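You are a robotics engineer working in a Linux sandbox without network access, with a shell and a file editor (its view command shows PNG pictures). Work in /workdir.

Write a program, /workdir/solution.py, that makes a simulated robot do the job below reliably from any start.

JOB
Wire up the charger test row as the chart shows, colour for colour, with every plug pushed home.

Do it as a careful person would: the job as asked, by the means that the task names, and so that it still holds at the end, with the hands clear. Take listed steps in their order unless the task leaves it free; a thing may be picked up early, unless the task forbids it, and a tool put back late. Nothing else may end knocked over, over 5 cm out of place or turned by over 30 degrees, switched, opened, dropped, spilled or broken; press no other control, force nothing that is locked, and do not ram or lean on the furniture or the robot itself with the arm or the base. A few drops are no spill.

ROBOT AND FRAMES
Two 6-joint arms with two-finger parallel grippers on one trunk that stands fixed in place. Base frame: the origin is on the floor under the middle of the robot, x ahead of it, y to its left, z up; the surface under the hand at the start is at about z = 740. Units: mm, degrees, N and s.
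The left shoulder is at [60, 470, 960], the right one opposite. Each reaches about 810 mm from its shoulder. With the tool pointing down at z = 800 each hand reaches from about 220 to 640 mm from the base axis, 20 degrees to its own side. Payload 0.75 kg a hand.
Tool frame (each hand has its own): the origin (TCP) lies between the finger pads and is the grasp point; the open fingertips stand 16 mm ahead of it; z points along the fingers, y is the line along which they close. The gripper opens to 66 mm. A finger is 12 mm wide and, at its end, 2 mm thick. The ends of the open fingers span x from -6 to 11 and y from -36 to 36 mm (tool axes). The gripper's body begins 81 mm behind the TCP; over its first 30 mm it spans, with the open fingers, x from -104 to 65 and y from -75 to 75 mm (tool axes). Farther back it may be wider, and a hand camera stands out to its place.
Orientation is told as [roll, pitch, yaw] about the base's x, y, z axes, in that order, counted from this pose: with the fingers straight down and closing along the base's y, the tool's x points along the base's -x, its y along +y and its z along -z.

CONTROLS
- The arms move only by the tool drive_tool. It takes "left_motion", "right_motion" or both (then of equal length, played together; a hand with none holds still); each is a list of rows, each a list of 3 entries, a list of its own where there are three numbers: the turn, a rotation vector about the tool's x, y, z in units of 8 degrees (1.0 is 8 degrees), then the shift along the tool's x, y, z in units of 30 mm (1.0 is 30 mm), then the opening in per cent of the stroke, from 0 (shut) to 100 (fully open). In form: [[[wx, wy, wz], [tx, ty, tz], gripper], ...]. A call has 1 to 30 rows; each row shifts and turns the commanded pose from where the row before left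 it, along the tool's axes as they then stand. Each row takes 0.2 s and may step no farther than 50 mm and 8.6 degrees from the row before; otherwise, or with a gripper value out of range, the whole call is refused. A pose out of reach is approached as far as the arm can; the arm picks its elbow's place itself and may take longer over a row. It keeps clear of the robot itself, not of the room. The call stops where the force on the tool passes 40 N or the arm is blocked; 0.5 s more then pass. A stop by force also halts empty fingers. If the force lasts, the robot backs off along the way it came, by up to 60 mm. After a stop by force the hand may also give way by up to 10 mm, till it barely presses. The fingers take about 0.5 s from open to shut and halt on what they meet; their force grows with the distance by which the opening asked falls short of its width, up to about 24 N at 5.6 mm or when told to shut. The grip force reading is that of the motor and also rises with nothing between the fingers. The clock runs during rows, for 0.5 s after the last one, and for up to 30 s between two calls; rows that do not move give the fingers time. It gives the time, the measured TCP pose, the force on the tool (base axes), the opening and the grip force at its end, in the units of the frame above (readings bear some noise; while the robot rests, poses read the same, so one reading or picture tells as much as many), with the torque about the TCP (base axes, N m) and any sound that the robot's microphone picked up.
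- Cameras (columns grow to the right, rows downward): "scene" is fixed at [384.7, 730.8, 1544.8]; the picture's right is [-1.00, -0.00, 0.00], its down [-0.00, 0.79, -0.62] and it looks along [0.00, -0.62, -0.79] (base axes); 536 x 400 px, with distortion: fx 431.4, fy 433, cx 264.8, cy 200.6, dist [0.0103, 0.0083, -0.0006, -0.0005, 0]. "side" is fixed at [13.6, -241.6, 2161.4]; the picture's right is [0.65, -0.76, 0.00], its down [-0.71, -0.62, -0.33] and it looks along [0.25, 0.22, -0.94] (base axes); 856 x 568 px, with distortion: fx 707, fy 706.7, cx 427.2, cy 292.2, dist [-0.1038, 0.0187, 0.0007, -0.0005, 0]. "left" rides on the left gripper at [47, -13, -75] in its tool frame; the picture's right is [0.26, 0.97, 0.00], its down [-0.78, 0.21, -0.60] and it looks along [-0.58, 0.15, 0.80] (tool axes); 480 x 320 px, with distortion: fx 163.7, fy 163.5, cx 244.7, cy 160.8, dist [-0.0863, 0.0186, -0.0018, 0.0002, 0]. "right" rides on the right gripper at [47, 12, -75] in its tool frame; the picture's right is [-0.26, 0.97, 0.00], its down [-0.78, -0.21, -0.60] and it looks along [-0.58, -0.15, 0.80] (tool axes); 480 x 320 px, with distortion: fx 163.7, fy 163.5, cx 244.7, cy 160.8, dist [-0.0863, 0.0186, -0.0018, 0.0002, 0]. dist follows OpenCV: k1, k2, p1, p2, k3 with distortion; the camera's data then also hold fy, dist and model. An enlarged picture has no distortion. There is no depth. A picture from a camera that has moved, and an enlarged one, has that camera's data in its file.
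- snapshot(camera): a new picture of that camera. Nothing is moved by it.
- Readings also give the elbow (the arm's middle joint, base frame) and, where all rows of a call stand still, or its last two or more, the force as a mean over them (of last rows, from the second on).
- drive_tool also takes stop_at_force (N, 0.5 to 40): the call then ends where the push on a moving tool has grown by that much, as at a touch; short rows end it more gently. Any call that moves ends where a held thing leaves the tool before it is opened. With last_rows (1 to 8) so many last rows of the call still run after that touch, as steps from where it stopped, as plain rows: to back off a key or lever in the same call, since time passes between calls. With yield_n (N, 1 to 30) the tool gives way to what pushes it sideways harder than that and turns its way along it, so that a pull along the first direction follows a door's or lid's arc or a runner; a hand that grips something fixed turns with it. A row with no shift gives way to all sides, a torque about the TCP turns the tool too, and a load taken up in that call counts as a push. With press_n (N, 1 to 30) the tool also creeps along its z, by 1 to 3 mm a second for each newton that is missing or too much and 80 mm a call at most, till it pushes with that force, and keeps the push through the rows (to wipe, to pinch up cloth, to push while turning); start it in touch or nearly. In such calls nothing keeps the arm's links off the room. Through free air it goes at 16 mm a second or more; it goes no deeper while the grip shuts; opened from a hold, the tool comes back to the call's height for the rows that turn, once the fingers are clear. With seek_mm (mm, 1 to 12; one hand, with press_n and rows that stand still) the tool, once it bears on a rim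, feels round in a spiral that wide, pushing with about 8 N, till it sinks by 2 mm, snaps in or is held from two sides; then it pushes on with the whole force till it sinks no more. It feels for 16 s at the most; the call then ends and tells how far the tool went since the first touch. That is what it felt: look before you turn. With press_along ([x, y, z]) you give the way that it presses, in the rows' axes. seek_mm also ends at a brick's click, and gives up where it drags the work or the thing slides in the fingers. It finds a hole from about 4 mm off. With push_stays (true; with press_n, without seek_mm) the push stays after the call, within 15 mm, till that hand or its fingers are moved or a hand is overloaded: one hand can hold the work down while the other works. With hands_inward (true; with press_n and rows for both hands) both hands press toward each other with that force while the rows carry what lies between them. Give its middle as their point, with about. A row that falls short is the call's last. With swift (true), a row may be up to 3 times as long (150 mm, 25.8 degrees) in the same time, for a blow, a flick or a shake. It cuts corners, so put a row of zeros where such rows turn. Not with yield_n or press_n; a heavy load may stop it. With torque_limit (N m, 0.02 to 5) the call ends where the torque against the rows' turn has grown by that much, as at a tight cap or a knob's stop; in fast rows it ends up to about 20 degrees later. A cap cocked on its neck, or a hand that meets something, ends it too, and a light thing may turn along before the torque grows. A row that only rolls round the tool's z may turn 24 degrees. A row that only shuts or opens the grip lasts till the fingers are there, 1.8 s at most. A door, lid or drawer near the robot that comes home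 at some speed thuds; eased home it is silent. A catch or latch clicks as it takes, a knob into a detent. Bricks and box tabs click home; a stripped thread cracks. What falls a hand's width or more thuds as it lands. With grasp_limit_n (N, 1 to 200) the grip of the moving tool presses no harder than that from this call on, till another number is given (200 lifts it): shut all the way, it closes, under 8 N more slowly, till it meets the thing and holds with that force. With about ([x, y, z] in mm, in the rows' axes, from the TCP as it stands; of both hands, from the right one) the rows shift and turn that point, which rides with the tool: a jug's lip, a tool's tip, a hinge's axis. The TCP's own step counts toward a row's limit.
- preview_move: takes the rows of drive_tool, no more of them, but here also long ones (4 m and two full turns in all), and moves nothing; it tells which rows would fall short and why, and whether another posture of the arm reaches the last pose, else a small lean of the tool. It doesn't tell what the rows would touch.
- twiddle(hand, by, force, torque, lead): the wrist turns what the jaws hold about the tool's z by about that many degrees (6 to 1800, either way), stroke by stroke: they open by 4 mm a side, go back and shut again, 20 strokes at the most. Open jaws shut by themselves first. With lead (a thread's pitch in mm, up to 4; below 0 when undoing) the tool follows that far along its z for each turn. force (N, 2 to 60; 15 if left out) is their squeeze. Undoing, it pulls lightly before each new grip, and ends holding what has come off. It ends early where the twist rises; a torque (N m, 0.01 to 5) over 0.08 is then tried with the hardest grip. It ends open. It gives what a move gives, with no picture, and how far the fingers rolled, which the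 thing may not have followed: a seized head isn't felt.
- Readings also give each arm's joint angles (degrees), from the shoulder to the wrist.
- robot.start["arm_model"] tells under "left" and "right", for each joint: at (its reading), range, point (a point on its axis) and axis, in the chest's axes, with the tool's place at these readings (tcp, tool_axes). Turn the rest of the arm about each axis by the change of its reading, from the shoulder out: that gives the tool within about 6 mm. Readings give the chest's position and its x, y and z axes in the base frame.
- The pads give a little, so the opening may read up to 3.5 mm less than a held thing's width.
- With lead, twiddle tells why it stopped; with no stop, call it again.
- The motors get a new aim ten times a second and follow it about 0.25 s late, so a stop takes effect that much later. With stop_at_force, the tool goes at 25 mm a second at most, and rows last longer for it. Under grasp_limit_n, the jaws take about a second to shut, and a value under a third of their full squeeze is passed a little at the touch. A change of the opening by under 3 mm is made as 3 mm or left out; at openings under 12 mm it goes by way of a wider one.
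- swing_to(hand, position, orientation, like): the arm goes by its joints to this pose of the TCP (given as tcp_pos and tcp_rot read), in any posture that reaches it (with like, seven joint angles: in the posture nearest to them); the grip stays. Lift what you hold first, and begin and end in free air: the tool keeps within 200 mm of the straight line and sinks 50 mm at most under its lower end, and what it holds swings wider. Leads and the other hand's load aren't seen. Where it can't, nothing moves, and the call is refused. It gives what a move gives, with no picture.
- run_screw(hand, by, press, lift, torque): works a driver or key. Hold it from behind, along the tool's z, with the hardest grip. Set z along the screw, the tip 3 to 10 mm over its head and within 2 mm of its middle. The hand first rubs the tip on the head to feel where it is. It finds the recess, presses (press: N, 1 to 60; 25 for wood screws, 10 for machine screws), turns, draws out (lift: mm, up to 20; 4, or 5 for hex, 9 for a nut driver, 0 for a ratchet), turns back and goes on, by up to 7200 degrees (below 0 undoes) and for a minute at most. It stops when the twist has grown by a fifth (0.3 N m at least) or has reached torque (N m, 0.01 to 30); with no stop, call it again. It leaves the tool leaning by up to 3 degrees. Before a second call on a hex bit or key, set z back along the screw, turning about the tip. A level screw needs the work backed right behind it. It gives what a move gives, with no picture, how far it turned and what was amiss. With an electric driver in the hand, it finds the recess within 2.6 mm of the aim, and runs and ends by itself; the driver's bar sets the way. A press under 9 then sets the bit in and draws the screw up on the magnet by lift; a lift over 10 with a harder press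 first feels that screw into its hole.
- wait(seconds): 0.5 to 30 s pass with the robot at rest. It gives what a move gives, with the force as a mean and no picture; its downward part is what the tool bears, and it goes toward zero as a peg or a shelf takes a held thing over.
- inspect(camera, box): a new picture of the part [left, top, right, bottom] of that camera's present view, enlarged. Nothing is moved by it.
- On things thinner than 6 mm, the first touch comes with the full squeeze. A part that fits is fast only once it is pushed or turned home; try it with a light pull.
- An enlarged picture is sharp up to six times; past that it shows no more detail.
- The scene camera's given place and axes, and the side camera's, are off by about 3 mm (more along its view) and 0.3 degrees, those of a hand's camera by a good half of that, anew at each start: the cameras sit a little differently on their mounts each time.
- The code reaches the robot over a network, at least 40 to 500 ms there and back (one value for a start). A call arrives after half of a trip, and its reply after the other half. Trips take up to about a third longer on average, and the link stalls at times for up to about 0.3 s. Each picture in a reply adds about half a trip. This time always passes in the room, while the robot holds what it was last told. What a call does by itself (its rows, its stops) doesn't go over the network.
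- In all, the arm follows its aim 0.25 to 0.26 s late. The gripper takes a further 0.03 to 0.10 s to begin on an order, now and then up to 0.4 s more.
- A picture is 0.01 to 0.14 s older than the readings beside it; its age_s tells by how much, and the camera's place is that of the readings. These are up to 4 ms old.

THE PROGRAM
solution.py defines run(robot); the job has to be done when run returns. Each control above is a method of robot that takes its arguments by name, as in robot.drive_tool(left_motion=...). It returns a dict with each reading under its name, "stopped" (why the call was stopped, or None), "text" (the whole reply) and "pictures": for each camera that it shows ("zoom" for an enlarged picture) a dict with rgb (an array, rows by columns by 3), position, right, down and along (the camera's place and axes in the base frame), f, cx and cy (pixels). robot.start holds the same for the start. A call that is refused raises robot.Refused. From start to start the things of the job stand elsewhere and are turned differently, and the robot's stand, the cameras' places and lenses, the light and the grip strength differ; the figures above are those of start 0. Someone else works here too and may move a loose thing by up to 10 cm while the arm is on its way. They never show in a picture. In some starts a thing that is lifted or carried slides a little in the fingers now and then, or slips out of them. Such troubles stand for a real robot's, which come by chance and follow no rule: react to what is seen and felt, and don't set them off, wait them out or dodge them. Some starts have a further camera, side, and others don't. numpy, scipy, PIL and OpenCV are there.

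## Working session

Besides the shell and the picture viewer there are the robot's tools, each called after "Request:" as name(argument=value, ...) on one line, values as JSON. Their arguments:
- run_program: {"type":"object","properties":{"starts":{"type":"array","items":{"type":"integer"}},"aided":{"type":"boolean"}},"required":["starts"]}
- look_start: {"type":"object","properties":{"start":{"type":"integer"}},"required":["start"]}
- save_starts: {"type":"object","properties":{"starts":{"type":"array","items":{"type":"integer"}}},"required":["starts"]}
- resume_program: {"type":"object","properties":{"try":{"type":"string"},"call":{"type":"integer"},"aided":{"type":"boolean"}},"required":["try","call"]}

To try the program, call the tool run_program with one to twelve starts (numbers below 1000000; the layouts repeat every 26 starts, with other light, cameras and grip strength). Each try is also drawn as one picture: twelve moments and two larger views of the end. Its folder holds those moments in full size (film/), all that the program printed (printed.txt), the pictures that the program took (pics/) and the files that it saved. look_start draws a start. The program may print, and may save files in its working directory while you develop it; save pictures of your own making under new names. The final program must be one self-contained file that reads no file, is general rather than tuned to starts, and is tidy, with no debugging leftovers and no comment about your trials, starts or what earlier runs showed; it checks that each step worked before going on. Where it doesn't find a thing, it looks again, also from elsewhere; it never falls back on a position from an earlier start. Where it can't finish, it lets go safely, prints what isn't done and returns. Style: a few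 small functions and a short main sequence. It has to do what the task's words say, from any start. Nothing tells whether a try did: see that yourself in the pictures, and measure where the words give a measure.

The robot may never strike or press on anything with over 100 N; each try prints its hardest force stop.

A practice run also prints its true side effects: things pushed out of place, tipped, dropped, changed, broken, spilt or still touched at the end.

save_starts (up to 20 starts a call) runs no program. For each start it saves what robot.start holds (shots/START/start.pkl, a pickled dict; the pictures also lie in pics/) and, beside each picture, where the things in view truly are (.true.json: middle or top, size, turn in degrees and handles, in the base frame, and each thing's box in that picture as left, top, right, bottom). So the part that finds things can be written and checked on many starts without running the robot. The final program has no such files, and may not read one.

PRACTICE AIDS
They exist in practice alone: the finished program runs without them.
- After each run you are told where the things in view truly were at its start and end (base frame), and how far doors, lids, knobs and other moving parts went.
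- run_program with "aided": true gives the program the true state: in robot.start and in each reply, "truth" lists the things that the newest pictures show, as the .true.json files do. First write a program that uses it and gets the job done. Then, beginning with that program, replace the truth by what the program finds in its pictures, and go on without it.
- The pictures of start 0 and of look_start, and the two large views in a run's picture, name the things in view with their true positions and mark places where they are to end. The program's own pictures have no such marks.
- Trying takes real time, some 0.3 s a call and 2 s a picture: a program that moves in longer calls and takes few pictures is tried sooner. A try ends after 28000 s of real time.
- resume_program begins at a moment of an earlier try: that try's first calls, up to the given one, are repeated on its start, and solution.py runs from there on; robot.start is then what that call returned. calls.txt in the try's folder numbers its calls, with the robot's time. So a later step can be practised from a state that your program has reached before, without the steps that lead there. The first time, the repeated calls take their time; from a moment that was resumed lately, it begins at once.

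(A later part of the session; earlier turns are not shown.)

View /workdir/m.png

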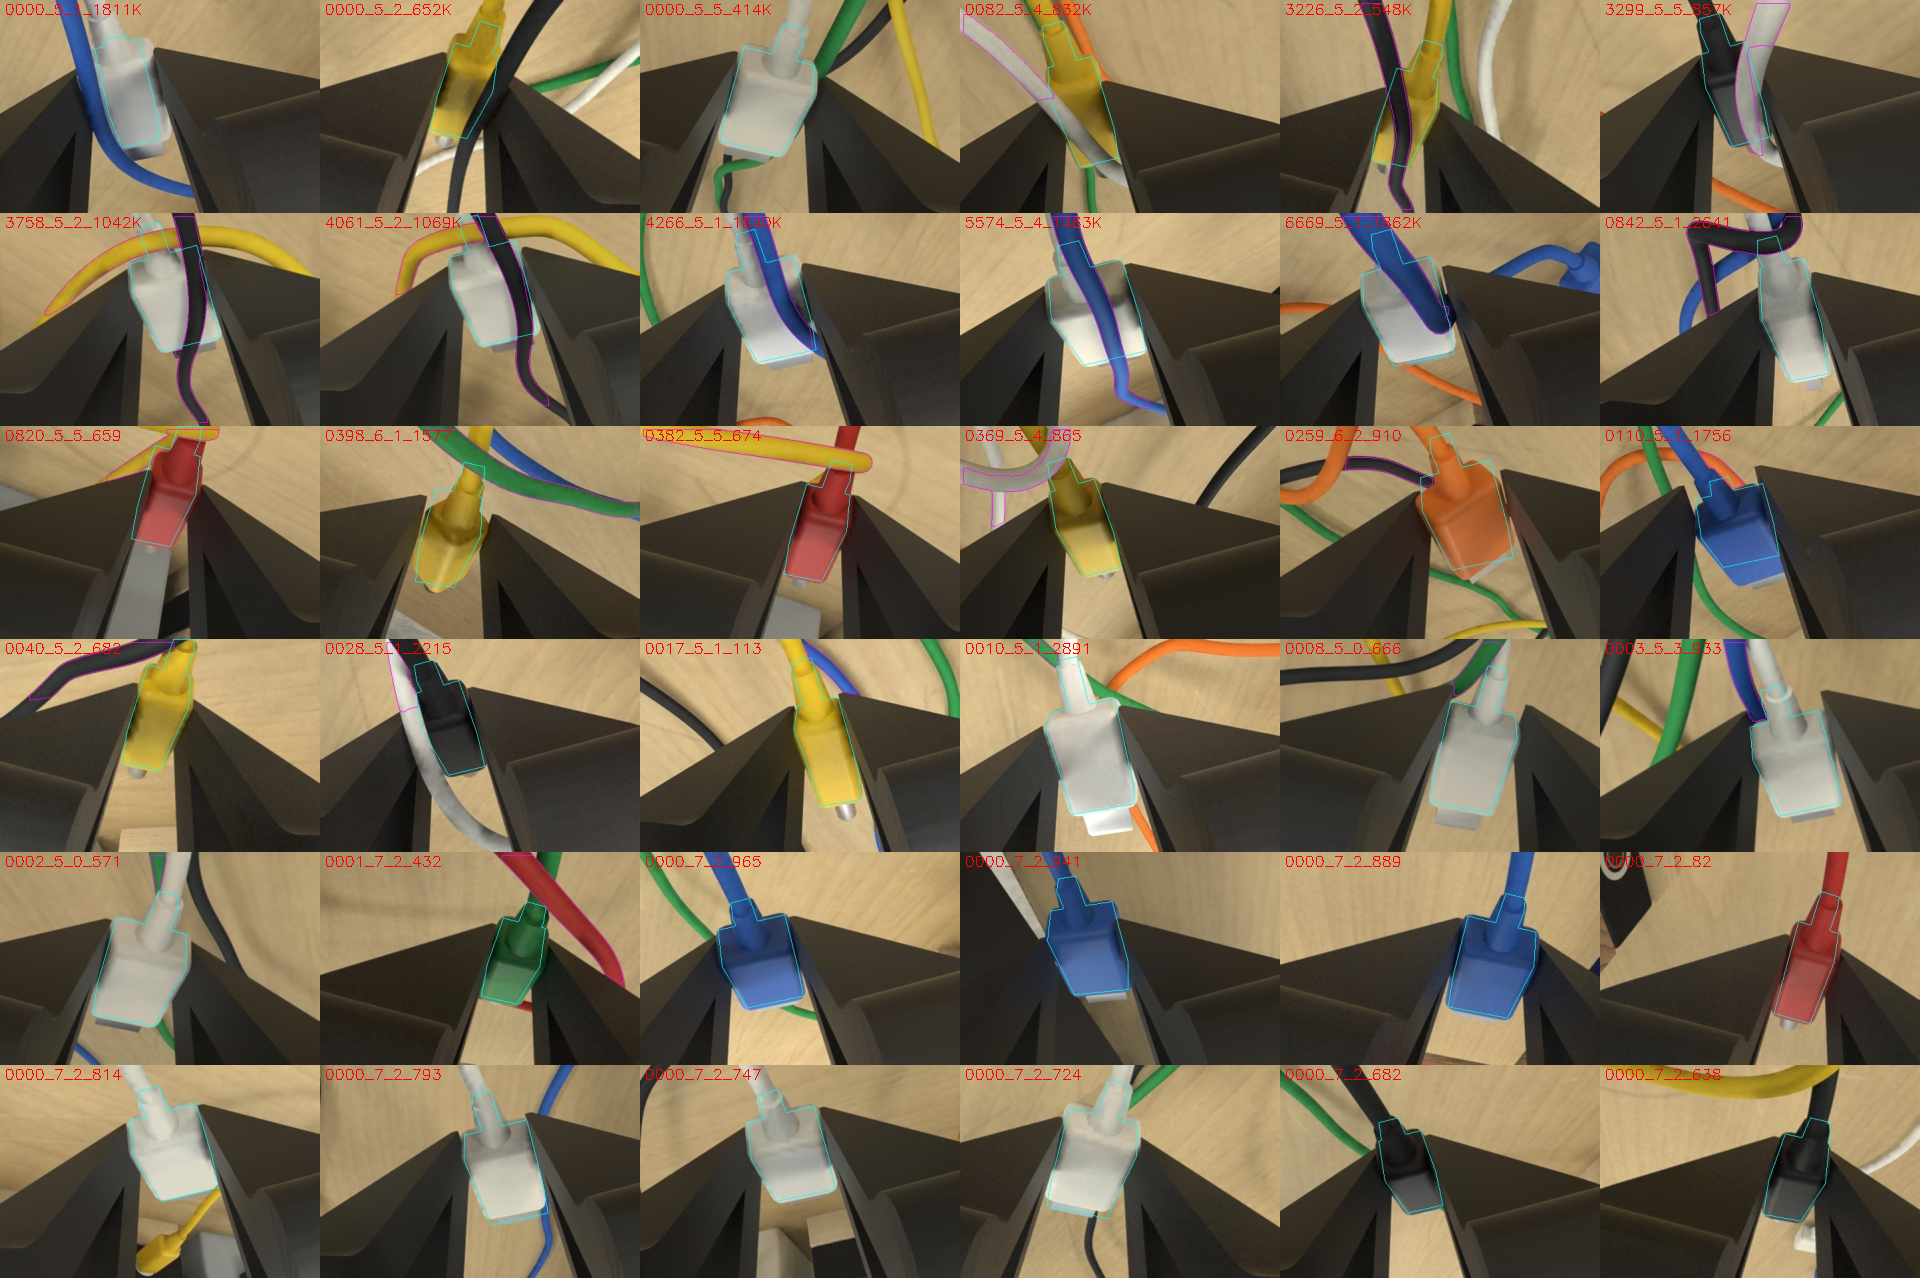

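```bash
cd /workdir && ls && wc -l src/*.py dbg.py && cat src/job.py | sed -n 1,420p
```

```text
D.pkl
F.pkl
H.pkl
P.pkl
__pycache__
a1.py
an8.py
an8b.py
an9.py
ba.py
base.py
build.sh
c1.py
c2.py
c3.py
cal1.py
cc
ck.py
dbg.py
e1.py
e10.py
e2.py
e3.py
e4.py
e5.py
e6.py
e7.py
e8.py
e9.py
en.py
ins.py
jp.sh
k1.py
k2.py
k3.py
k4.py
k5.py
k6.py
lib.py
libx.py
m.png
m_scene0.png
m_scene12.png
m_scene18.png
m_scene24.png
m_scene6.png
mont.py
old
ortho.py
pics
plot.py
pr.py
q1.py
reach.py
res.py
rows.pkl
rowv.py
runs
shots
solution.py
src
start0
t1.py
t2.py
t3.py
t4.py
t5.py
t6.py
trk.py
v.sh
x1.py
  259 src/arm.py
  186 src/geo.py
  778 src/job.py
  181 src/model.py
  362 src/vision.py
   57 dbg.py
 1823 total


# ---------------------------------------------------------------- planning

MOST_TRIES = 16                                         # for one socket
WEDGE = 6.0                                             # an opening that neither pinches nor gathers cords
Job = namedtuple('Job', 'colour socket plug aside')     # aside: the plug is only to be laid out of the way
Way = namedtuple('Way', 'cost kind arm tilt held')      # held is the pose of what is taken in the tool's frame
NO_WAY = Way(np.inf, None, None, None, None)


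def cheapest(ways):
    return min([NO_WAY, *ways], key=first)


def jaws(colour):
    """The opening with which the fingers come down around a plug."""
    return 2 * half_size(colour)[1] + 11


@lru_cache(None)
def hold(tilt, roll=0, along=-1, depth=4.8, yaw=0):
    """A plug's pose in the tool's frame: the hand leans back by tilt and aside by roll,
    and its fingertips reach depth below the plug's axis."""
    axes = euler(roll, 0, 0) @ euler(0, -tilt, yaw) @ FINGERS_DOWN
    lowest = (corners((-6.2, -12, 16.3), (6.2, 12, 16.3)) @ axes.T)[:, 2].min()
    return inverse(pose(along * X - axes[:, 2] * (lowest + depth) / axes[2, 2], axes))


def unrolled(plug):
    return rolled(plug, -roll_of(plug))


def twist(held, period=180):
    """How far the pads are rolled about a held plug's axis from lying flat on its sides."""
    return wrapped(np.degrees(np.arctan2(held[1, 2], held[1, 1])), period)


def tilt_of(held):
    return np.degrees(np.arctan2(held[2, 0], -held[0, 0]))


def upright(held, colour):
    """Of the poses in which a held plug looks the same, the one with its top toward the hand."""
    return min((rolled(held, roll) for roll in range(0, 360, period(colour))), key=lambda T: T[0, 0] * T[1, 1])


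def misfit(held, colour, opening):
    """How far the opening of the fingers is from what they would read on a plug held like this."""
    return abs(3 + 2 * (half_size(colour) - 2) @ abs(held[1, :3]) - opening)


def pinched(held, colour, opening):
    """The poses that a plug may have once the pads have shut on it, the likeliest first."""
    ahead = unit(held[:3, 0] * [1, 0, 1])
    held = pose(held[:3, 3] * [1, 0, 1], turn(np.cross(held[:3, 0], ahead)) @ held[:3, :3])
    flat = round(twist(held, 90))
    poses = [upright(rolled(held, roll), colour) for roll in {0, flat, flat + 90 * (colour in USB)}]
    return sorted(poses, key=lambda T: misfit(T, colour, opening))


class Cell:
    """The robot and what is known of its workplace."""

    def __init__(self, robot, row):
        self.calibration = Calibration(row)
        self.arms = [Arm(robot, side, self.calibration) for side in ('left', 'right')]
        self.bench = Bench(row)
        self.wired = set()
        self.hanging = []           # jobs for plugs that are in their sockets but not home
        self.tries = Counter()      # by socket, and failed pushes by socket and arm
        self.active = self.lead = None

    @property
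    def row(self):
        return self.arms[0].errors[0]

    @property
    def obstacles(self):
        return BOXES + [(socket - np.array([42, 9, 7]), socket + np.array([0, 9, 7])) for socket in self.wired]

    def heard(self, sound):
        return sum(arm.sounds.count(sound) for arm in self.arms)

    def open_sockets(self, colour):
        return [socket for socket in CHART[colour] if socket not in self.wired]

    def slack(self, colour, points):
        """How much of a lead is left over when it runs from its wired end to points."""
        for end in set(CHART[colour]) & self.wired:
            return lead_length(colour) - 45 - np.linalg.norm(points[..., :2] - (end - 45 * X)[:2], axis=-1)
        return np.full(points.shape[:-1], 1000.0)

    def room(self, T, opening):
        """The gap between the fixed things and the hand at a pose or on its way down to it."""
        points = apply(T, hand_points(opening))
        low = points[points[:, 2] < 100]
        near = low[low[:, 0] > -60]
        return min(apply(self.row, low)[:, 0].min(initial=np.inf) - STAND[1][0],
                   points[hand_points(opening)[:, 2] < -10, 2].min() - 4,
                   *(gap_to(near, *box) for box in self.obstacles))

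    def effort(self, arm, T, opening, margin=4.0):
        """The cost of bringing a hand down to a pose: infinite if it can't get there."""
        cost = arm.strain(T) + 0.3 * arm.strain(raised(T, 70))
        room = self.room(T, opening) if cost < np.inf else 0
        return cost + max(0, margin + 4 - room) / 6 if room > margin else np.inf

    def park(self, arm):
        side = 1 if arm.side == 'left' else -1
        arm.travel(arm.posture(inverse(self.row) @ pose([330, side * 440, BENCH_HEIGHT + 240], FINGERS_DOWN)))

    def use(self, arm):
        """Give one arm the room over the bench."""
        if self.active not in (None, arm):
            self.park(self.active)
        self.active = arm
        return arm

    def note(self, view):
        self.bench.paint(view, self.row, self.obstacles)


def best_roll(cell, arm, held, colour, socket):
    """Cost and roll of the easiest way to push a held plug into its socket."""
    opening, plumb = 2 * half_size(colour)[1] + 4, -twist(held)
    rolls = [0] if colour in USB else plumb + np.array([0, -12, 12, -24, 24])
    efforts = [cell.effort(arm, seated(socket, roll) @ inverse(held), opening, margin=0.5) for roll in rolls]
    return min((effort + abs(roll - plumb) / 30, roll) for effort, roll in zip(efforts, rolls))


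def insertions(cell, colour, socket):
    """The hands and holds with which a socket can be served, if not far worse than the best."""
    ways = []
    for arm, tilt in product(cell.arms, (20, 25, 30, 35, 39)):
        cost = best_roll(cell, arm, hold(tilt), colour, socket)[0] + 1.5 * cell.tries[socket, arm]
        ways.append(Way(cost + abs(tilt - 31) / 25, 'insert', arm, tilt, hold(tilt)))
    return [way for way in ways if way.cost < cheapest(ways).cost + 1.2]


def direct_way(cell, job, ways):
    """The easiest of these ways for a plug as it lies. A rolled one is taken high up, with the hand rolled too."""
    roll, options = roll_of(job.plug), []
    leans = {0, int(np.clip(roll / 2, -24, 24)) * (abs(roll) > 8)}
    for way, lean in product(ways, leans):
        held = hold(way.tilt, lean, depth=2.5 + abs(lean) / 5) if abs(roll) > 8 else way.held
        T = unrolled(job.plug) @ inverse(held)
        effort = cell.effort(way.arm, T, jaws(job.colour))
        if effort < 2.5 and abs(roll - lean) < 27 and not way.arm.winds(T, seated(job.socket) @ inverse(way.held)):
            options.append(way._replace(cost=way.cost + 0.5 * effort + abs(roll - lean) / 20, held=held))
    return cheapest(options)


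def staging_way(cell, colour, plug):
    """The easiest grasp of any kind. Among other leads the fingertips stay above their cords."""
    along = min((-1, -7, 6), key=lambda along: cell.bench.clutter(colour, plug, along) + abs(along + 1) / 150)
    depth = 2.0 if cell.bench.clutter(colour, plug, along) > 0.03 else 4.8
    ways, best = [], (roll_of(plug) if abs(roll_of(plug)) < 52 else wrapped(roll_of(plug), 90)) / 2
    for arm, tilt, roll, yaw in product(cell.arms, (5, 20, 35), (0, -12, 12, -22, 22), (0, 180)):
        held = hold(tilt, roll, along, max(depth, min(5.5, abs(roll) / 4)), yaw)
        cost = cell.effort(arm, unrolled(plug) @ inverse(held), jaws(colour))
        ways.append(Way(cost + abs(roll - best) / 15 + yaw / 120 + abs(tilt - 20) / 60, 'stage', arm, tilt, held))
    return cheapest(ways)


def plan(cell, job):
    """How to take a plug: straight for its socket if that can be done, else to lay it somewhere better."""
    way, tries = NO_WAY, cell.tries[job.socket]
    if not job.aside and tries % 4 != 3 and cell.bench.clutter(job.colour, job.plug) < 0.04 + 0.015 * tries:
        way = direct_way(cell, job, insertions(cell, job.colour, job.socket))
    return way if way.kind else staging_way(cell, job.colour, job.plug)


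def tugging_way(cell, colour, point):
    """A way to pinch a lead's cord near a point, and the piece of cord that it is for."""
    ends = set(CHART[colour]) & cell.wired
    pieces = [(distance(piece[:3, 3], point) / 40 + 15 * cell.bench.clutter(colour, piece), piece)
              for piece in cell.bench.cord_pieces(colour) if all(distance(piece[:3, 3], end) > 110 for end in ends)]
    best = NO_WAY, None
    for cost, piece in sorted(pieces, key=first):
        if cost > best[0].cost:
            break
        for arm, tilt, roll, yaw in product(cell.arms, (2, 12), (0, -14, 14), (0, 180)):
            held = hold(tilt, roll, 0, CORD, yaw)
            total = cost + cell.effort(arm, piece @ inverse(held), 20) + abs(roll) / 10 + tilt / 30
            if total < best[0].cost:
                best = Way(total, 'tug', arm, tilt, held), piece
    return best


def tug_shift(cell, way, colour, piece, end):
    """The level shift of a pinched piece of cord that best draws the lead's end to the open middle of the bench."""
    start, options = piece[:3, 3], [(np.inf, np.zeros(3))]
    trail, middle = distance(start, end), np.array([-160, np.mean(CHART[colour], axis=0)[1], 0])
    for length, angle in product((50, 90, 130), range(0, 360, 20)):
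        shift = length * euler(0, 0, angle) @ X
        drawn = start + shift - unit(start + shift - end) * min(trail, distance(start + shift, end))
        if start[0] + shift[0] < -70 and cell.slack(colour, start + shift) > trail:
            effort = cell.effort(way.arm, pose(shift + 10 * Z) @ piece @ inverse(way.held), 20)
            remaining = np.linalg.norm((drawn - middle) * [1, 0.3, 0])
            options.append((remaining - 0.2 * distance(drawn, end) + 10 * effort, shift))
    return min(options, key=first)[1]


def traps(lead, socket, points, sag=165):
    """Whether plugs at these points would hook their cords round a wired lead on their way to a socket.
    sag is how far that lead's loop is taken to reach out from the row."""
    ends = np.array(CHART[lead])[:, 1] - socket[1]
    nearer = ends[abs(ends).argmin()]
    beyond = (points[..., 1] - socket[1]) * nearer > 0.9 * nearer ** 2
    return beyond & (points[..., 0] > -sag) & (ends.prod() > 0) & (abs(nearer) > 60)


def crowding(cell, colour, places):
    """How much of the room that a plug and the fingers need at these places is taken by other leads."""
    return cell.bench.shares(cell.bench.foreign(colour), places, np.linspace(-24, 28, 14), np.linspace(-30, 30, 16))


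def staging_spots(cell, job):
    """Costs and poses of places within the lead's reach where a plug might be laid, the cheapest first.
    A cord keeps a sharp bend, so the plug should point away from where its cord comes from."""
    colour, socket, plug, _ = job
    places = np.array(list(product(range(-240, -90, 20), range(-440, 441, 20), range(-90, 91, 30))), float)
    places = places[cell.slack(colour, places) > 60]
    shift, trail = (places[:, :2] - apply(plug, -back * X)[:2] for back in (0, 120))
    shift, swing = np.linalg.norm(shift, axis=1), abs(wrapped(places[:, 2] - heading(plug)))
    bend = wrapped(places[:, 2] - np.degrees(np.arctan2(trail[:, 1], trail[:, 0])))
    chance = np.random.default_rng(cell.tries[socket]).random(len(places)) * (1 + cell.tries[socket]) / 4
    costs = (25 * crowding(cell, colour, places) + shift / 200 + (bend / 90) ** 2 + 2 * ((shift < 35) & (swing < 25))
             + np.linalg.norm(places[:, :2] - socket[:2], axis=1) / 300 + abs(places[:, 2]) / 200 + chance
             + 4 * sum(traps(lead, socket, places, np.inf) for lead in LEADS))
    return [(costs[i], lying(*places[i])) for i in np.argsort(costs)[:1500]]


def release_pose(spot, held, colour, lean):
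    """The tool's pose that lays a held plug on a spot with the hand rolled by lean."""
    T = rolled(spot, lean - twist(held)) @ inverse(held)
    points = hand_points(jaws(colour))
    heights = apply(T, points)[:, 2] - 8 * (points[:, 2] < -10)
    return raised(T, 2.5 - min(heights.min(), underside(T @ held, colour) + 1))


def staging_pose(cell, job, arm, held):
    """The tool's pose that lays a held plug flat where it can go straight to its socket, or the next best thing."""
    colour, lean, ways = job.colour, twist(held), insertions(cell, job.colour, job.socket)
    if abs(lean) > 70:
        lean = -np.copysign(90, roll_of(job.plug)) * (-1) ** (cell.tries[job.socket] // 3)
    start = release_pose(lying(*job.plug[:2, 3], heading(job.plug)), held, colour, 0)

    def unhandy(spot):
        jobs = (job._replace(plug=spot @ pose(axes=euler(0, 0, off))) for off in (0, -20, 20))
        return sum(direct_way(cell, turned, ways).cost >= cheapest(ways).cost + 1.2 for turned in jobs)

    least, best = np.inf, start
    for cost, spot in staging_spots(cell, job):
        for most, extra in ((45, 0), (20, 1))[:1 + (abs(lean) > 20)]:
            if cost + extra < least:
                T = release_pose(spot, held, colour, np.clip(lean, -most, most))
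                if cell.effort(arm, T, jaws(colour), margin=6) < 2 and not arm.winds(start, T):
                    least, best = min((least, best), (cost + extra + 0.9 * unhandy(spot), T), key=first)
    return best


def loose_ends(cell, colour):
    """A job for each loose plug of a lead on the map, else one without a plug for each open socket."""
    sockets = cell.open_sockets(colour)
    plugs = cell.bench.plugs(colour)[:len(sockets)] if sockets else []
    middle = np.mean([plug[1, 3] for plug in plugs]) if len(plugs) > 1 else None
    lefts = [plug[1, 0] > 0 if middle is None else plug[1, 3] > middle for plug in plugs]
    jobs = [Job(colour, sockets[0 if is_left else -1], plug, False) for plug, is_left in zip(plugs, lefts)]
    jobs = jobs or [Job(colour, socket, None, False) for socket in sockets]
    return [job for job in jobs if cell.tries[job.socket] < MOST_TRIES]


def pull(job):
    """How far a plug's way to its socket draws its lead along. Below 0 it folds the cord back."""
    return (job.socket[1] - job.plug[1, 3]) * (1 if job.socket == CHART[job.colour][0] else -1)


def next_job(cell):
    """What to go on with. A begun lead is finished first, else the one nearest to the row goes next.
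    No plug is to be shut in under another's socket or trapped in another's loop."""
    jobs = [job for colour in LEADS for job in loose_ends(cell, colour)]
    found = [job for job in jobs if job.plug is not None]

    def victims(job):
        return [other for other in found if cell.tries[other.socket] < 3
                and len(cell.open_sockets(job.colour)) == 2 and traps(job.colour, other.socket, other.plug[:3, 3])]

    def cost(job):
        colour, socket, plug, _ = job
        shuts_in = any(other.colour != colour and other.plug[0, 3] > -70 and abs(other.plug[1, 3] - socket[1]) < 90
                       for other in found)
        total = (2 * len(cell.open_sockets(colour)) - 3 * (colour == cell.lead) + 1.5 * max(0, cell.tries[socket] - 3)
                 + 5 * shuts_in + 2 * bool(victims(job)))
        if plug is None:
            return total + 2
        trapped = any(traps(lead, socket, plug[:3, 3]) for lead in LEADS if not cell.open_sockets(lead))
        by_stand = (cell.row @ plug)[0, 3] < STAND[1][0] + 40
        return total + 10 * cell.bench.clutter(colour, plug) - plug[0, 3] / 60 + 1.5 * by_stand + 3 * trapped

    if cell.hanging or not jobs:
        return cell.hanging.pop() if cell.hanging else None
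    job = min(jobs, key=cost)
    if job.plug is not None:
        job = min((end for end in found if end.colour == job.colour), key=lambda end: cost(end) - max(0, pull(end)) / 60)
    cell.lead = job.colour
    for victim in sorted(victims(job), key=cost):
        pulling = [end for end in found if end.colour == victim.colour and pull(end) > 80 and cell.tries[end.socket] < 2]
        return (pulling + [victim])[0]._replace(aside=True)
    return job


# ---------------------------------------------------------------- looking

def locate_row(robot):
    """The row's pose in the base frame, from the camera that shows it best. The hands move aside if they hide it."""
    found, aside = [], [[0, 0, 0], [0, 1, 0], 100]
    for _ in range(3):
        for camera in ('scene', 'side', 'left', 'right'):
            if camera in robot.start['pictures']:
                box = [0, 0, *robot.start['pictures'][camera]['rgb'].shape[1::-1]]
                found.append(find_row(View(robot.inspect(camera=camera, box=box)['pictures']['zoom'])))
                log('row', camera, found[-1][0], pp(found[-1][1]))  #D
                if found[-1][0] > 1.0:
                    return found[-1][1]
        robot.drive_tool(left_motion=[aside] * 4, right_motion=[[aside[0], [0, -1, 0], 100]] * 4)
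    return max(found, key=first)[1]


def calibrate(cell):
    """Show each hand's camera the row from several sides."""
    for arm in cell.arms:
        cell.park(arm)
    for arm, side in zip(cell.arms, (1, -1)):
        sound = 0
        for x, y, tilt, yaw in ((-110, 280, 5, 0), (-110, 170, 30, -20), (-120, 330, 25, -60), (-130, 220, 20, 50),
                                (-150, 250, 15, 20), (-140, 360, 10, -30), (-160, 140, 25, 0)):
            q = arm.solve(pose([x, side * y, 125], euler(0, -tilt, side * yaw) @ FINGERS_DOWN))
            if sound < 4 and q is not None:
                cell.use(arm).travel(q)
                view = arm.look(balance=True)
                fit = cell.calibration.update(arm, view, span=(7, 3, 2, 2)[sound])
                sound += fit is not None
                log('cal', arm.side, fit and (fit.found, round(fit.share, 2)), arm.errors[1], pp(cell.row))  #D


def overlook(cell, point, zoom, height=290):
    """Look at a point from above, with the hand that gets there more easily, and note what lies there."""
    views = []
    for arm, tilt, aside in product(cell.arms, (5, -10, 20, -25), (0, 0.3, -0.2)):
        sight = np.array([-np.tan(np.radians(tilt + 7)), aside if arm.side == 'left' else -aside, 1])
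        camera, axes = point + height * sight, euler(0, -tilt, 0) @ FINGERS_DOWN
        T = pose(camera - axes @ arm.camera[:3, 3], axes)
        blocked = hidden(point[None] - 12 * X, unit(sight)[None], cell.row, BOXES)[0] or camera[0] > -10
        cost = arm.strain(T) + 5 * blocked + 3 * abs(aside) + abs(tilt - 5) / 30 + 0.5 * (arm is not cell.active)
        views.append((cost, arm, T))
    _, arm, T = min(views, key=first)
    cell.bench.stale[cell.bench.within(point, 30)] = False
    cell.use(arm).grip = 66.0
    arm.travel(arm.posture(T))
    view = arm.look(point, zoom, balance=True)
    cell.calibration.update(arm, view)
    cell.note(view)
    rec_view(arm, view, ('survey', point)); log('  look', point, arm.side); show(view, 'survey', row=True)  #D
    return view


def survey(cell, colour=None):
    """Look over the bench: all of it, or until a plug of this colour turns up."""
    while not (colour and cell.bench.plugs(colour)):
        point = cell.bench.stalest(colour)
        if point is None:
            break
        attempt(cell, overlook, point, 1.7)


def sight_plug(view, colour, guesses, reach):
    """A loose plug's pose as its outline in a view gives it, or None."""
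    guesses = [(inverse(view.pose) @ plug, handicap) for plug, handicap in guesses]
    fit = fit_plug(view, colour, guesses, spread([reach, reach, 2], np.array([2.2, 1.8, 2.2]) * reach), reach)
    seen = view.pose @ fit.pose
    log('  sight', colour, pp(seen), fit.found, round(fit.share, 2), 'merit', round(fit.merit, 1), 'under', round(underside(seen, colour), 1))  #D
    show(view, 'sight_' + colour, plug=(colour, fit.pose))  #D
    if fit.merit < 10 or fit.share < 0.55:
        return None
    sight = view.pose[:3, 3] - seen[:3, 3]
    seen = pose(sight / sight[2] * max(0, -underside(seen, colour))) @ seen
    return rolled(unrolled(seen), wrapped(roll_of(seen), period(colour)))


def look_closely(cell, way, target):
    """A picture of a place from where the hand will come down on it."""
    arm = cell.use(way.arm)
    arm.grip = WEDGE
    arm.travel(arm.shifted(arm.posture(target @ inverse(way.held)), 75 * Z))
    view = arm.look(target[:3, 3], 2.2, balance=True)
    cell.note(view)
    rec_view(arm, view, ('close', target))  #D
    return view


def examine(cell, job):
    """Look again at a plug that is on the map. Gives its pose, taken as level, or None if there is none."""
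    colour, plug, way = job.colour, job.plug, plan(cell, job)
    view = look_closely(cell, way, plug) if way.kind else overlook(cell, plug[:3, 3], 3.0)
    eye = view.pose[:3, 3]
    near = [other for other in cell.bench.plugs(colour) if distance(other[:3, 3], plug[:3, 3]) < 25]
    plug = near[0] if near else plug
    reverse = [(T @ pose(axes=euler(0, 0, 180)), handicap + 1) for T, handicap in resting_poses(plug, colour, eye)]
    seen = sight_plug(view, colour, [*resting_poses(plug, colour, eye), *reverse[::5]], 4)
    if seen is None:
        cell.bench.mistaken += [(colour, other[:3, 3]) for other in near[:1]]
        return None
    return pose(seen[:3, 3], euler(roll_of(seen), 0, heading(seen)))


def sight_held(arm, colour, held, slack):
    """A picture of the plug in the fingers, and its pose there: None if it is not as it should be."""
    view = arm.look((arm.tool @ held)[:3, 3] + 8 * X, 4)
```

```bash
cd /workdir && sed -n 420,800p src/job.py
```

```text
    view = arm.look((arm.tool @ held)[:3, 3] + 8 * X, 4)
    rec_view(arm, view, ('held', colour, held, slack))  #D
    guesses = []
    for T, pitch in product(pinched(held, colour, arm.opening)[:2], (0, -9, 9, -18, 18)):
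        guess = pose(T[:3, 3], euler(0, pitch, 0) @ T[:3, :3])
        guesses.append((inverse(arm.camera) @ guess, abs(pitch) / 8 + misfit(guess, colour, arm.opening)))
    fit = fit_plug(view, colour, guesses, spread([slack, 1.5, slack], [2 * slack, 2 * slack, 1]), slack)
    view.hide(apply(fit.pose, corners(-half_size(colour), half_size(colour))), 2)
    log('  held', colour, pp(arm.camera @ fit.pose), fit.found, round(fit.share, 2), 'merit', round(fit.merit, 1), 'open', arm.opening, 'moved', between(held, arm.camera @ fit.pose) * [1, 1, 1, 57, 57, 57])  #D
    view.plug = (colour, fit.pose)  #D
    return view, arm.camera @ fit.pose if fit.found >= 8 and fit.share > 0.45 else None


def sight_seated(view, colour, socket):
    """The pose of the plug in a socket, or None if there is none."""
    rolls = (0,) if colour in USB else (0, -30, 30)
    guesses = [(inverse(view.pose) @ pose(-out * X) @ seated(socket, roll), 0) for out, roll in product((0, 5), rolls)]
    fit = fit_plug(view, colour, guesses, spread([3, 2, 0.8], [8, 2, 4]), 3)
    log('CHECK', colour, socket, fit.found, round(fit.share, 2), (view.pose @ fit.pose)[:3, 3] - seated(socket)[:3, 3], rpyof(view.pose @ fit.pose))  #D
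    return view.pose @ fit.pose if fit.found > 15 and fit.share > 0.45 else None


def is_home(plug):
    return plug is not None and plug[0, 3] > -BODY - 2.0


def check_row(cell):
    """Look at every plug that was pushed in, twice if in doubt, and give up those that are not home."""
    for middle in sorted((*STATIONS, SUPPLY, METER), reverse=cell.active.side == 'left'):
        ends = [(colour, end) for colour in LEADS for end in set(CHART[colour]) & cell.wired if abs(end[1] - middle) < 70]
        view = ends and overlook(cell, np.mean([end for _, end in ends], axis=0) - 22 * X, 2.2, height=200)
        if ends: rec_view(cell.active, view, ('check', ends))  #D
        for colour, socket in ends:
            plug = sight_seated(view, colour, socket)
            if not is_home(plug):
                plug = sight_seated(overlook(cell, socket - 14 * X, 4, height=170), colour, socket)
            if not is_home(plug):
                log('LOST', colour, socket, plug is not None)  #D
                cell.wired.remove(socket)
                cell.bench.disturb(colour, np.array(socket))
                if plug is not None and cell.tries[socket] < MOST_TRIES:
                    cell.hanging.append(Job(colour, socket, rolled(unrolled(plug), wrapped(roll_of(plug), 90)), False))
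    return True


# ---------------------------------------------------------------- handling

def lower(glide, give=1.2):
    """Bring a gliding hand down onto its target or onto what is in the way. Gives how far above the target it ends."""
    free = None
    for _ in range(10):
        error = glide.error
        if error[2] < give and np.hypot(*error[:2]) < 1.5:
            break
        glide.step(-error * [1, 1, min(1, max(3, 0.55 * error[2]) / max(error[2], 1e-6))], gain=0.5)
        log('    l', glide.error, glide.push, glide.arm.force)  #D
        if free is None or glide.error[2] < error[2] - 1.5:
            free = glide.lead, glide.push[2]
        elif glide.push[2] < free[1] - 3.5 or glide.arm.force[2] > 28:
            glide.lead = free[0]
            glide.step(np.zeros(3))
            break
    log('  lowered', glide.error, glide.push)  #D
    return glide.error[2]


def dive(arm, goal, opening):
    """Go to just over a pose with the jaws nearly shut, so that they part the cords that hang there, and open them."""
    arm.grip = WEDGE
    glide = Glide(arm, 10 * Z, goal, 24 * Z)
    arm.set_grip(opening)
    return glide


def lift(arm, held, colour):
    """Lift a gripped plug. Gives its pose in the tool's frame, and whether that is sure."""
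    arm.shift(25 * Z, 50 * Z - 20 * (arm.tool @ held)[:3, 0])
    if arm.opening < 7:
        raise Setback('the fingers are empty')
    view, seen = sight_held(arm, colour, held, 2.5)
    show(view, 'lifted_' + colour, plug=view.plug)  #D
    if seen is None or misfit(seen, colour, arm.opening) > 1.8:
        return pinched(held, colour, arm.opening)[0], False
    sighted = inverse(arm.camera) @ seen
    arm.calibration.centre(arm, sighted[:3, 3])
    return upright(arm.camera @ sighted, colour), True


def pick(cell, way, colour, plug):
    """Come down around a plug, as a last look shows it, and take it up."""
    arm = cell.use(way.arm)
    dive(arm, unrolled(plug) @ inverse(way.held), jaws(colour))
    view = arm.look(plug[:3, 3], 3.5)
    seen = sight_plug(view, colour, [(plug, -2), *resting_poses(plug, colour, view.pose[:3, 3])], 3)
    if seen is None or abs(wrapped(roll_of(seen) - roll_of(plug), period(colour))) > 30:
        raise Setback('the plug is not as it was')
    pitch = -np.degrees(np.arcsin(seen[2, 0]))
    goals = [pose(seen[:3, 3], euler(0, share * pitch, heading(seen))) @ inverse(way.held) for share in (1, 0.5, 0)]
    goal = next((T for T in goals if cell.effort(arm, T, jaws(colour), margin=2) < 3.5), goals[-1])
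    if lower(Glide(arm, 10 * Z, goal, 15 * Z)) > 6:
        raise Setback('something is under the fingers')
    arm.set_grip(0)
    held = inverse(arm.tool) @ seen
    cell.bench.disturb(colour, plug[:3, 3])
    if seen[2, 3] > 22:
        arm.shift(-22 * X, pace=5)
    return lift(arm, held, colour)


def is_askew(held, wanted):
    step = between(wanted, held)
    return abs(twist(held)) > 7 or abs(np.degrees(step[4])) > 12 or tilt_of(held) > 43 or step[2] < -2.8


def settle(arm, held, wanted, colour, spot):
    """Press a plug that is askew in the fingers flat on the bench under a light grip, and take it firmly again."""
    log('  settle', pp(spot), 'twist', twist(held), 'step', between(wanted, held) * [1, 1, 1, 57, 57, 57])  #D
    goal = spot @ inverse(wanted)
    glide = Glide(arm, 10 * Z, raised(goal, max(0, -underside(goal @ held, colour))), 12 * Z)
    lower(glide)
    arm.set_grip(0, force=4)
    try:
        for force in (4, 7, 10, 13):
            glide.press(-force * Z)
            if apply(arm.tool, 10 * Z)[2] < apply(goal, 10 * Z)[2]:
                break
    finally:
        arm.set_grip(0)
    tool = arm.tool
    return lift(arm, inverse(tool) @ lying(*(tool @ held)[:2, 3], heading(spot)), colour)


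def let_go(arm, opening):
    """Take the strain off the hand, open it and lift it away."""
    arm.relax()
    arm.set_grip(min(66, opening))
    back = -20 * arm.tool[:3, 2]
    arm.shift(back, back + 45 * Z)


def lay_down(cell, job, arm, held):
    goal = staging_pose(cell, job._replace(plug=rolled(unrolled(arm.tool @ held), roll_of(job.plug))), arm, held)
    log('  lay down', pp(goal @ held), 'twist', twist(held))  #D
    lower(Glide(arm, held[:3, 3], goal, 14 * Z), give=1.5)
    let_go(arm, jaws(job.colour))
    view = arm.look((goal @ held)[:3, 3], 1.6, balance=True)
    cell.note(view)
    show(view, 'laid_' + job.colour)  #D


def tug(cell, colour, end, point):
    """Draw a lead's end out to the open middle of the bench by its cord, taking that near a point."""
    way, piece = tugging_way(cell, colour, point)
    if way.kind:
        look_closely(cell, way, piece)
        way, piece = tugging_way(cell, colour, piece[:3, 3])
    if not way.kind:
        raise Setback('no piece of the cord can be reached')
    arm, shift = cell.use(way.arm), tug_shift(cell, way, colour, piece, end)
    log('  tug', colour, pp(piece), way.arm.side, way.cost, 'by', shift)  #D
    lower(dive(arm, raised(piece, -2.5) @ inverse(way.held), 20), give=0)
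    arm.set_grip(0)
    log('  opening', arm.opening); show(arm.look(piece[:3, 3], 3), 'pinch')  #D
    cell.bench.disturb(colour, end)
    arm.shift(25 * Z, shift + 25 * Z, shift + 12 * Z)
    let_go(arm, 20)
    overlook(cell, (end + shift) * [1, 1, 0], 1.7)


def feed(glide, roll, advance, gain=0.4):
    """One step toward the socket, on a ramp from below that keeps the socket in the camera's sight."""
    error = glide.error
    error = error + euler(roll, 0, 0) @ Z * np.interp(error[0] + advance, (-16, -5), (5, 0))
    glide.step(np.r_[advance, -error[1:]], gain)
    log('    g', glide.error, glide.push, glide.arm.force)  #D


def line_up(arm, held, colour, socket, roll, offset):
    """Bring the tip up to the socket, going by a picture of both. Gives the glide and the hold."""
    goal, lean = pose(socket + offset - TIP * X, euler(roll, 0, 0)), roll + twist(held)
    glide = Glide(arm, apply(held, TIP * X), goal @ inverse(held), euler(lean, 0, 0) @ [-28, 0, -5])
    for _ in range(12):
        feed(glide, lean, 3, gain=0.7)
        if glide.error[0] > -17:
            break
    view, seen = sight_held(arm, colour, held, 1.5)
    if seen is None or not 10 < tilt_of(seen) < 48:
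        show(view, 'badheld_' + colour, plug=view.plug)  #D
        raise Setback('the plug has shifted in the fingers')
    outline = partial(row_outline, around=socket, radius=9)
    fit = fit_edges(view, outline, view.pose, spread(1.2, 0.05), (15, 10, 6, 3, 3), 0.2)
    shift = (fit.pose @ inverse(view.pose)) if fit.found >= 7 else np.eye(4)
    log('  socket', fit.found, round(fit.share, 2), apply(shift, socket) - socket)  #D
    view.pose = fit.pose; show(view, 'socket_' + colour, row=True, plug=view.plug)  #D
    glide.point, glide.target = apply(seen, TIP * X), apply(inverse(shift), socket + offset)
    return glide, seen


def enter(glide, lean):
    """Feed the tip in until it meets resistance. True if that is inside the socket."""
    for _ in range(20):
        depth, off = glide.error[0], np.linalg.norm(glide.error[1:])
        if depth > -1.5 or depth > -3 and off < 0.5:
            break
        feed(glide, lean, 2.2 if depth < -7 else 1.2 if depth < -3 else 0.4)
    free = glide.lead
    for _ in range(7):
        feed(glide, lean, 1.5)
        if glide.error[0] > 2.5:
            break
    glide.lead = free
    if glide.error[0] > -3:
        glide.press(6 * X)
    log('  entered', glide.error)  #D
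    return glide.error[0] > 2.5


def press_home(glide):
    """Push straight on, ever harder, till the plug is heard to snap in. Shoulder and elbow take turns at the end."""
    snaps = glide.arm.sounds.count('snap')
    for force, resting in zip((12, 16, 20, 23, 25, 27, 29, 31, 33, 35), (None,) * 4 + (1, 2) * 3):
        if glide.arm.sounds.count('snap') > snaps or not 2 < glide.error[0] < 18:
            break
        with suppress(Setback):
            glide.press(force * X, resting)


def insert(cell, job, arm, held):
    """Carry a held plug to its socket and push it home. Gives its last pose in the fingers."""
    colour, socket, _, _ = job
    cost, roll = best_roll(cell, arm, held, colour, socket)
    log('  insert cost', cost, 'roll', roll)  #D
    if cost == np.inf:
        raise Setback('no way to the socket with this hold')
    arm.travel(arm.above(arm.posture(pose(socket - (TIP + 28) * X, euler(roll, 0, 0)) @ inverse(held))), pace=25)
    fit = cell.calibration.update(arm, arm.look())
    log('  cal', fit and (fit.found, round(fit.share, 2)), arm.joints)  #D
    snaps, offsets, pushes = cell.heard('snap'), [0 * Z, Z, -Z, Y, -Y], 0
    for _ in range(6):
        glide, seen = line_up(arm, held, colour, socket, roll, offsets[0])
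        askew, held = np.degrees(np.linalg.norm(between(held, seen)[3:])), seen
        if askew < 5:
            offsets = offsets[1:] + offsets[:1]
            with suppress(Setback):
                if enter(glide, roll + twist(held)):
                    pushes += 1
                    press_home(glide)
        if cell.heard('snap') > snaps:
            cell.wired.add(socket)
            log('HOME', colour, socket)  #D
            return held
        arm.relax()
        arm.shift(-(12 + max(0, glide.error[0])) * X, pace=4)
        if pushes == 2:
            break
    cell.tries[socket, arm] += 1
    log('  FAILED')  #D
    return held


def carry(cell, job, way):
    """Take a plug to its socket if the way and the grasp allow it, else lay it down where it is handier."""
    arm, colour, plug = way.arm, job.colour, job.plug
    held, sure = pick(cell, way, colour, plug)
    try:
        if way.kind == 'insert' and abs(twist(held)) < 50 and (not sure or is_askew(held, hold(way.tilt))):
            spot = lying(min(plug[0, 3], -45), plug[1, 3], heading(plug))
            held, sure = settle(arm, held, hold(way.tilt), colour, spot)
        if way.kind == 'insert' and sure:
            held = insert(cell, job, arm, held)
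    except Setback:
        log('  SETBACK', sys.exc_info()[1])  #D
        if arm.opening < 7:
            raise
    if job.socket in cell.wired:
        let_go(arm, jaws(colour) - 2)
    else:
        lay_down(cell, job, arm, held)


def prepare_spot(cell, job, way):
    """Look afresh at where the plug is likely to be laid down."""
    held = upright(rolled(way.held, roll_of(job.plug)), job.colour)
    for _ in range(3):
        spot = (staging_pose(cell, job, way.arm, held) @ held)[:3, 3] * [1, 1, 0]
        if cell.bench.stale[cell.bench.within(spot, 35)].mean() < 0.2:
            break
        overlook(cell, spot, 1.7)


def work_on(cell, job):
    """Bring a plug one step nearer to being home in its socket."""
    colour, socket, plug, _ = job
    log('JOB', colour, socket, plug is not None and pp(plug), 'ASIDE' * job.aside, 'try', cell.tries[socket], 't', max(a.reply['time'] for a in cell.arms), 'call', REC['n'])  #D
    if plug is None:
        survey(cell, colour)
        if not cell.bench.plugs(colour):
            cell.tries[socket] += 1
            showmap(cell)  #D
            tug(cell, colour, *[cell.bench.lost_end(colour)] * 2)
        return
    job = job._replace(plug=plug if plug[2, 3] > 22 else examine(cell, job))
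    if job.plug is None:
        return
    way = plan(cell, job)
    log('  plan', way.kind, way.arm and way.arm.side, round(way.cost, 2), way.kind and (way.tilt, round(twist(way.held))), 'lies', rpyof(job.plug)[0], 'clutter', round(100 * cell.bench.clutter(colour, job.plug)))  #D
    cell.tries[socket] += 1
    if not way.kind:
        return tug(cell, colour, job.plug[:3, 3], apply(job.plug, -50 * X))
    if way.kind == 'stage':
        prepare_spot(cell, job, way)
    carry(cell, job, way)


def attempt(cell, step, *arguments):
    """Do a step. If it goes wrong, free the hand and give None."""
    try:
        return step(cell, *arguments)
    except Setback:
        log('  SETBACK outer', sys.exc_info()[1])  #D
        for _ in range(2 * bool(cell.active)):
            with suppress(Setback):
                return let_go(cell.active, cell.active.opening + 10)


def wire_up(cell):
    """Work until a last look finds nothing left to do. The row is also checked whenever a plug is heard to pop out."""
    checked, pops = False, 0
    for _ in range(200):
        job = next_job(cell) if cell.heard('pop') == pops else None
        if job:
            checked = attempt(cell, work_on, job) and False
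        elif checked and cell.heard('pop') == pops:
            break
        else:
            pops = cell.heard('pop')
            checked = attempt(cell, check_row)
        rec_save()  #D


def finish(cell):
    for arm in cell.arms:
        cell.active = arm
        attempt(cell, Cell.park, arm)
    for colour in LEADS:
        if cell.open_sockets(colour):
            print(f'Not done: {len(cell.open_sockets(colour))} plug(s) of the {colour} lead are not home.')


def run(robot):
    record(robot)  #D
    cell = Cell(robot, locate_row(robot))
    attempt(cell, calibrate)
    survey(cell)
    showmap(cell)  #D
    wire_up(cell)
    finish(cell)
    log('END', len(cell.wired), {c: cell.open_sockets(c) for c in LEADS if cell.open_sockets(c)}, 'real', time.time() - T0)  #D
    final_pictures(robot, cell); rec_save()  #D
```

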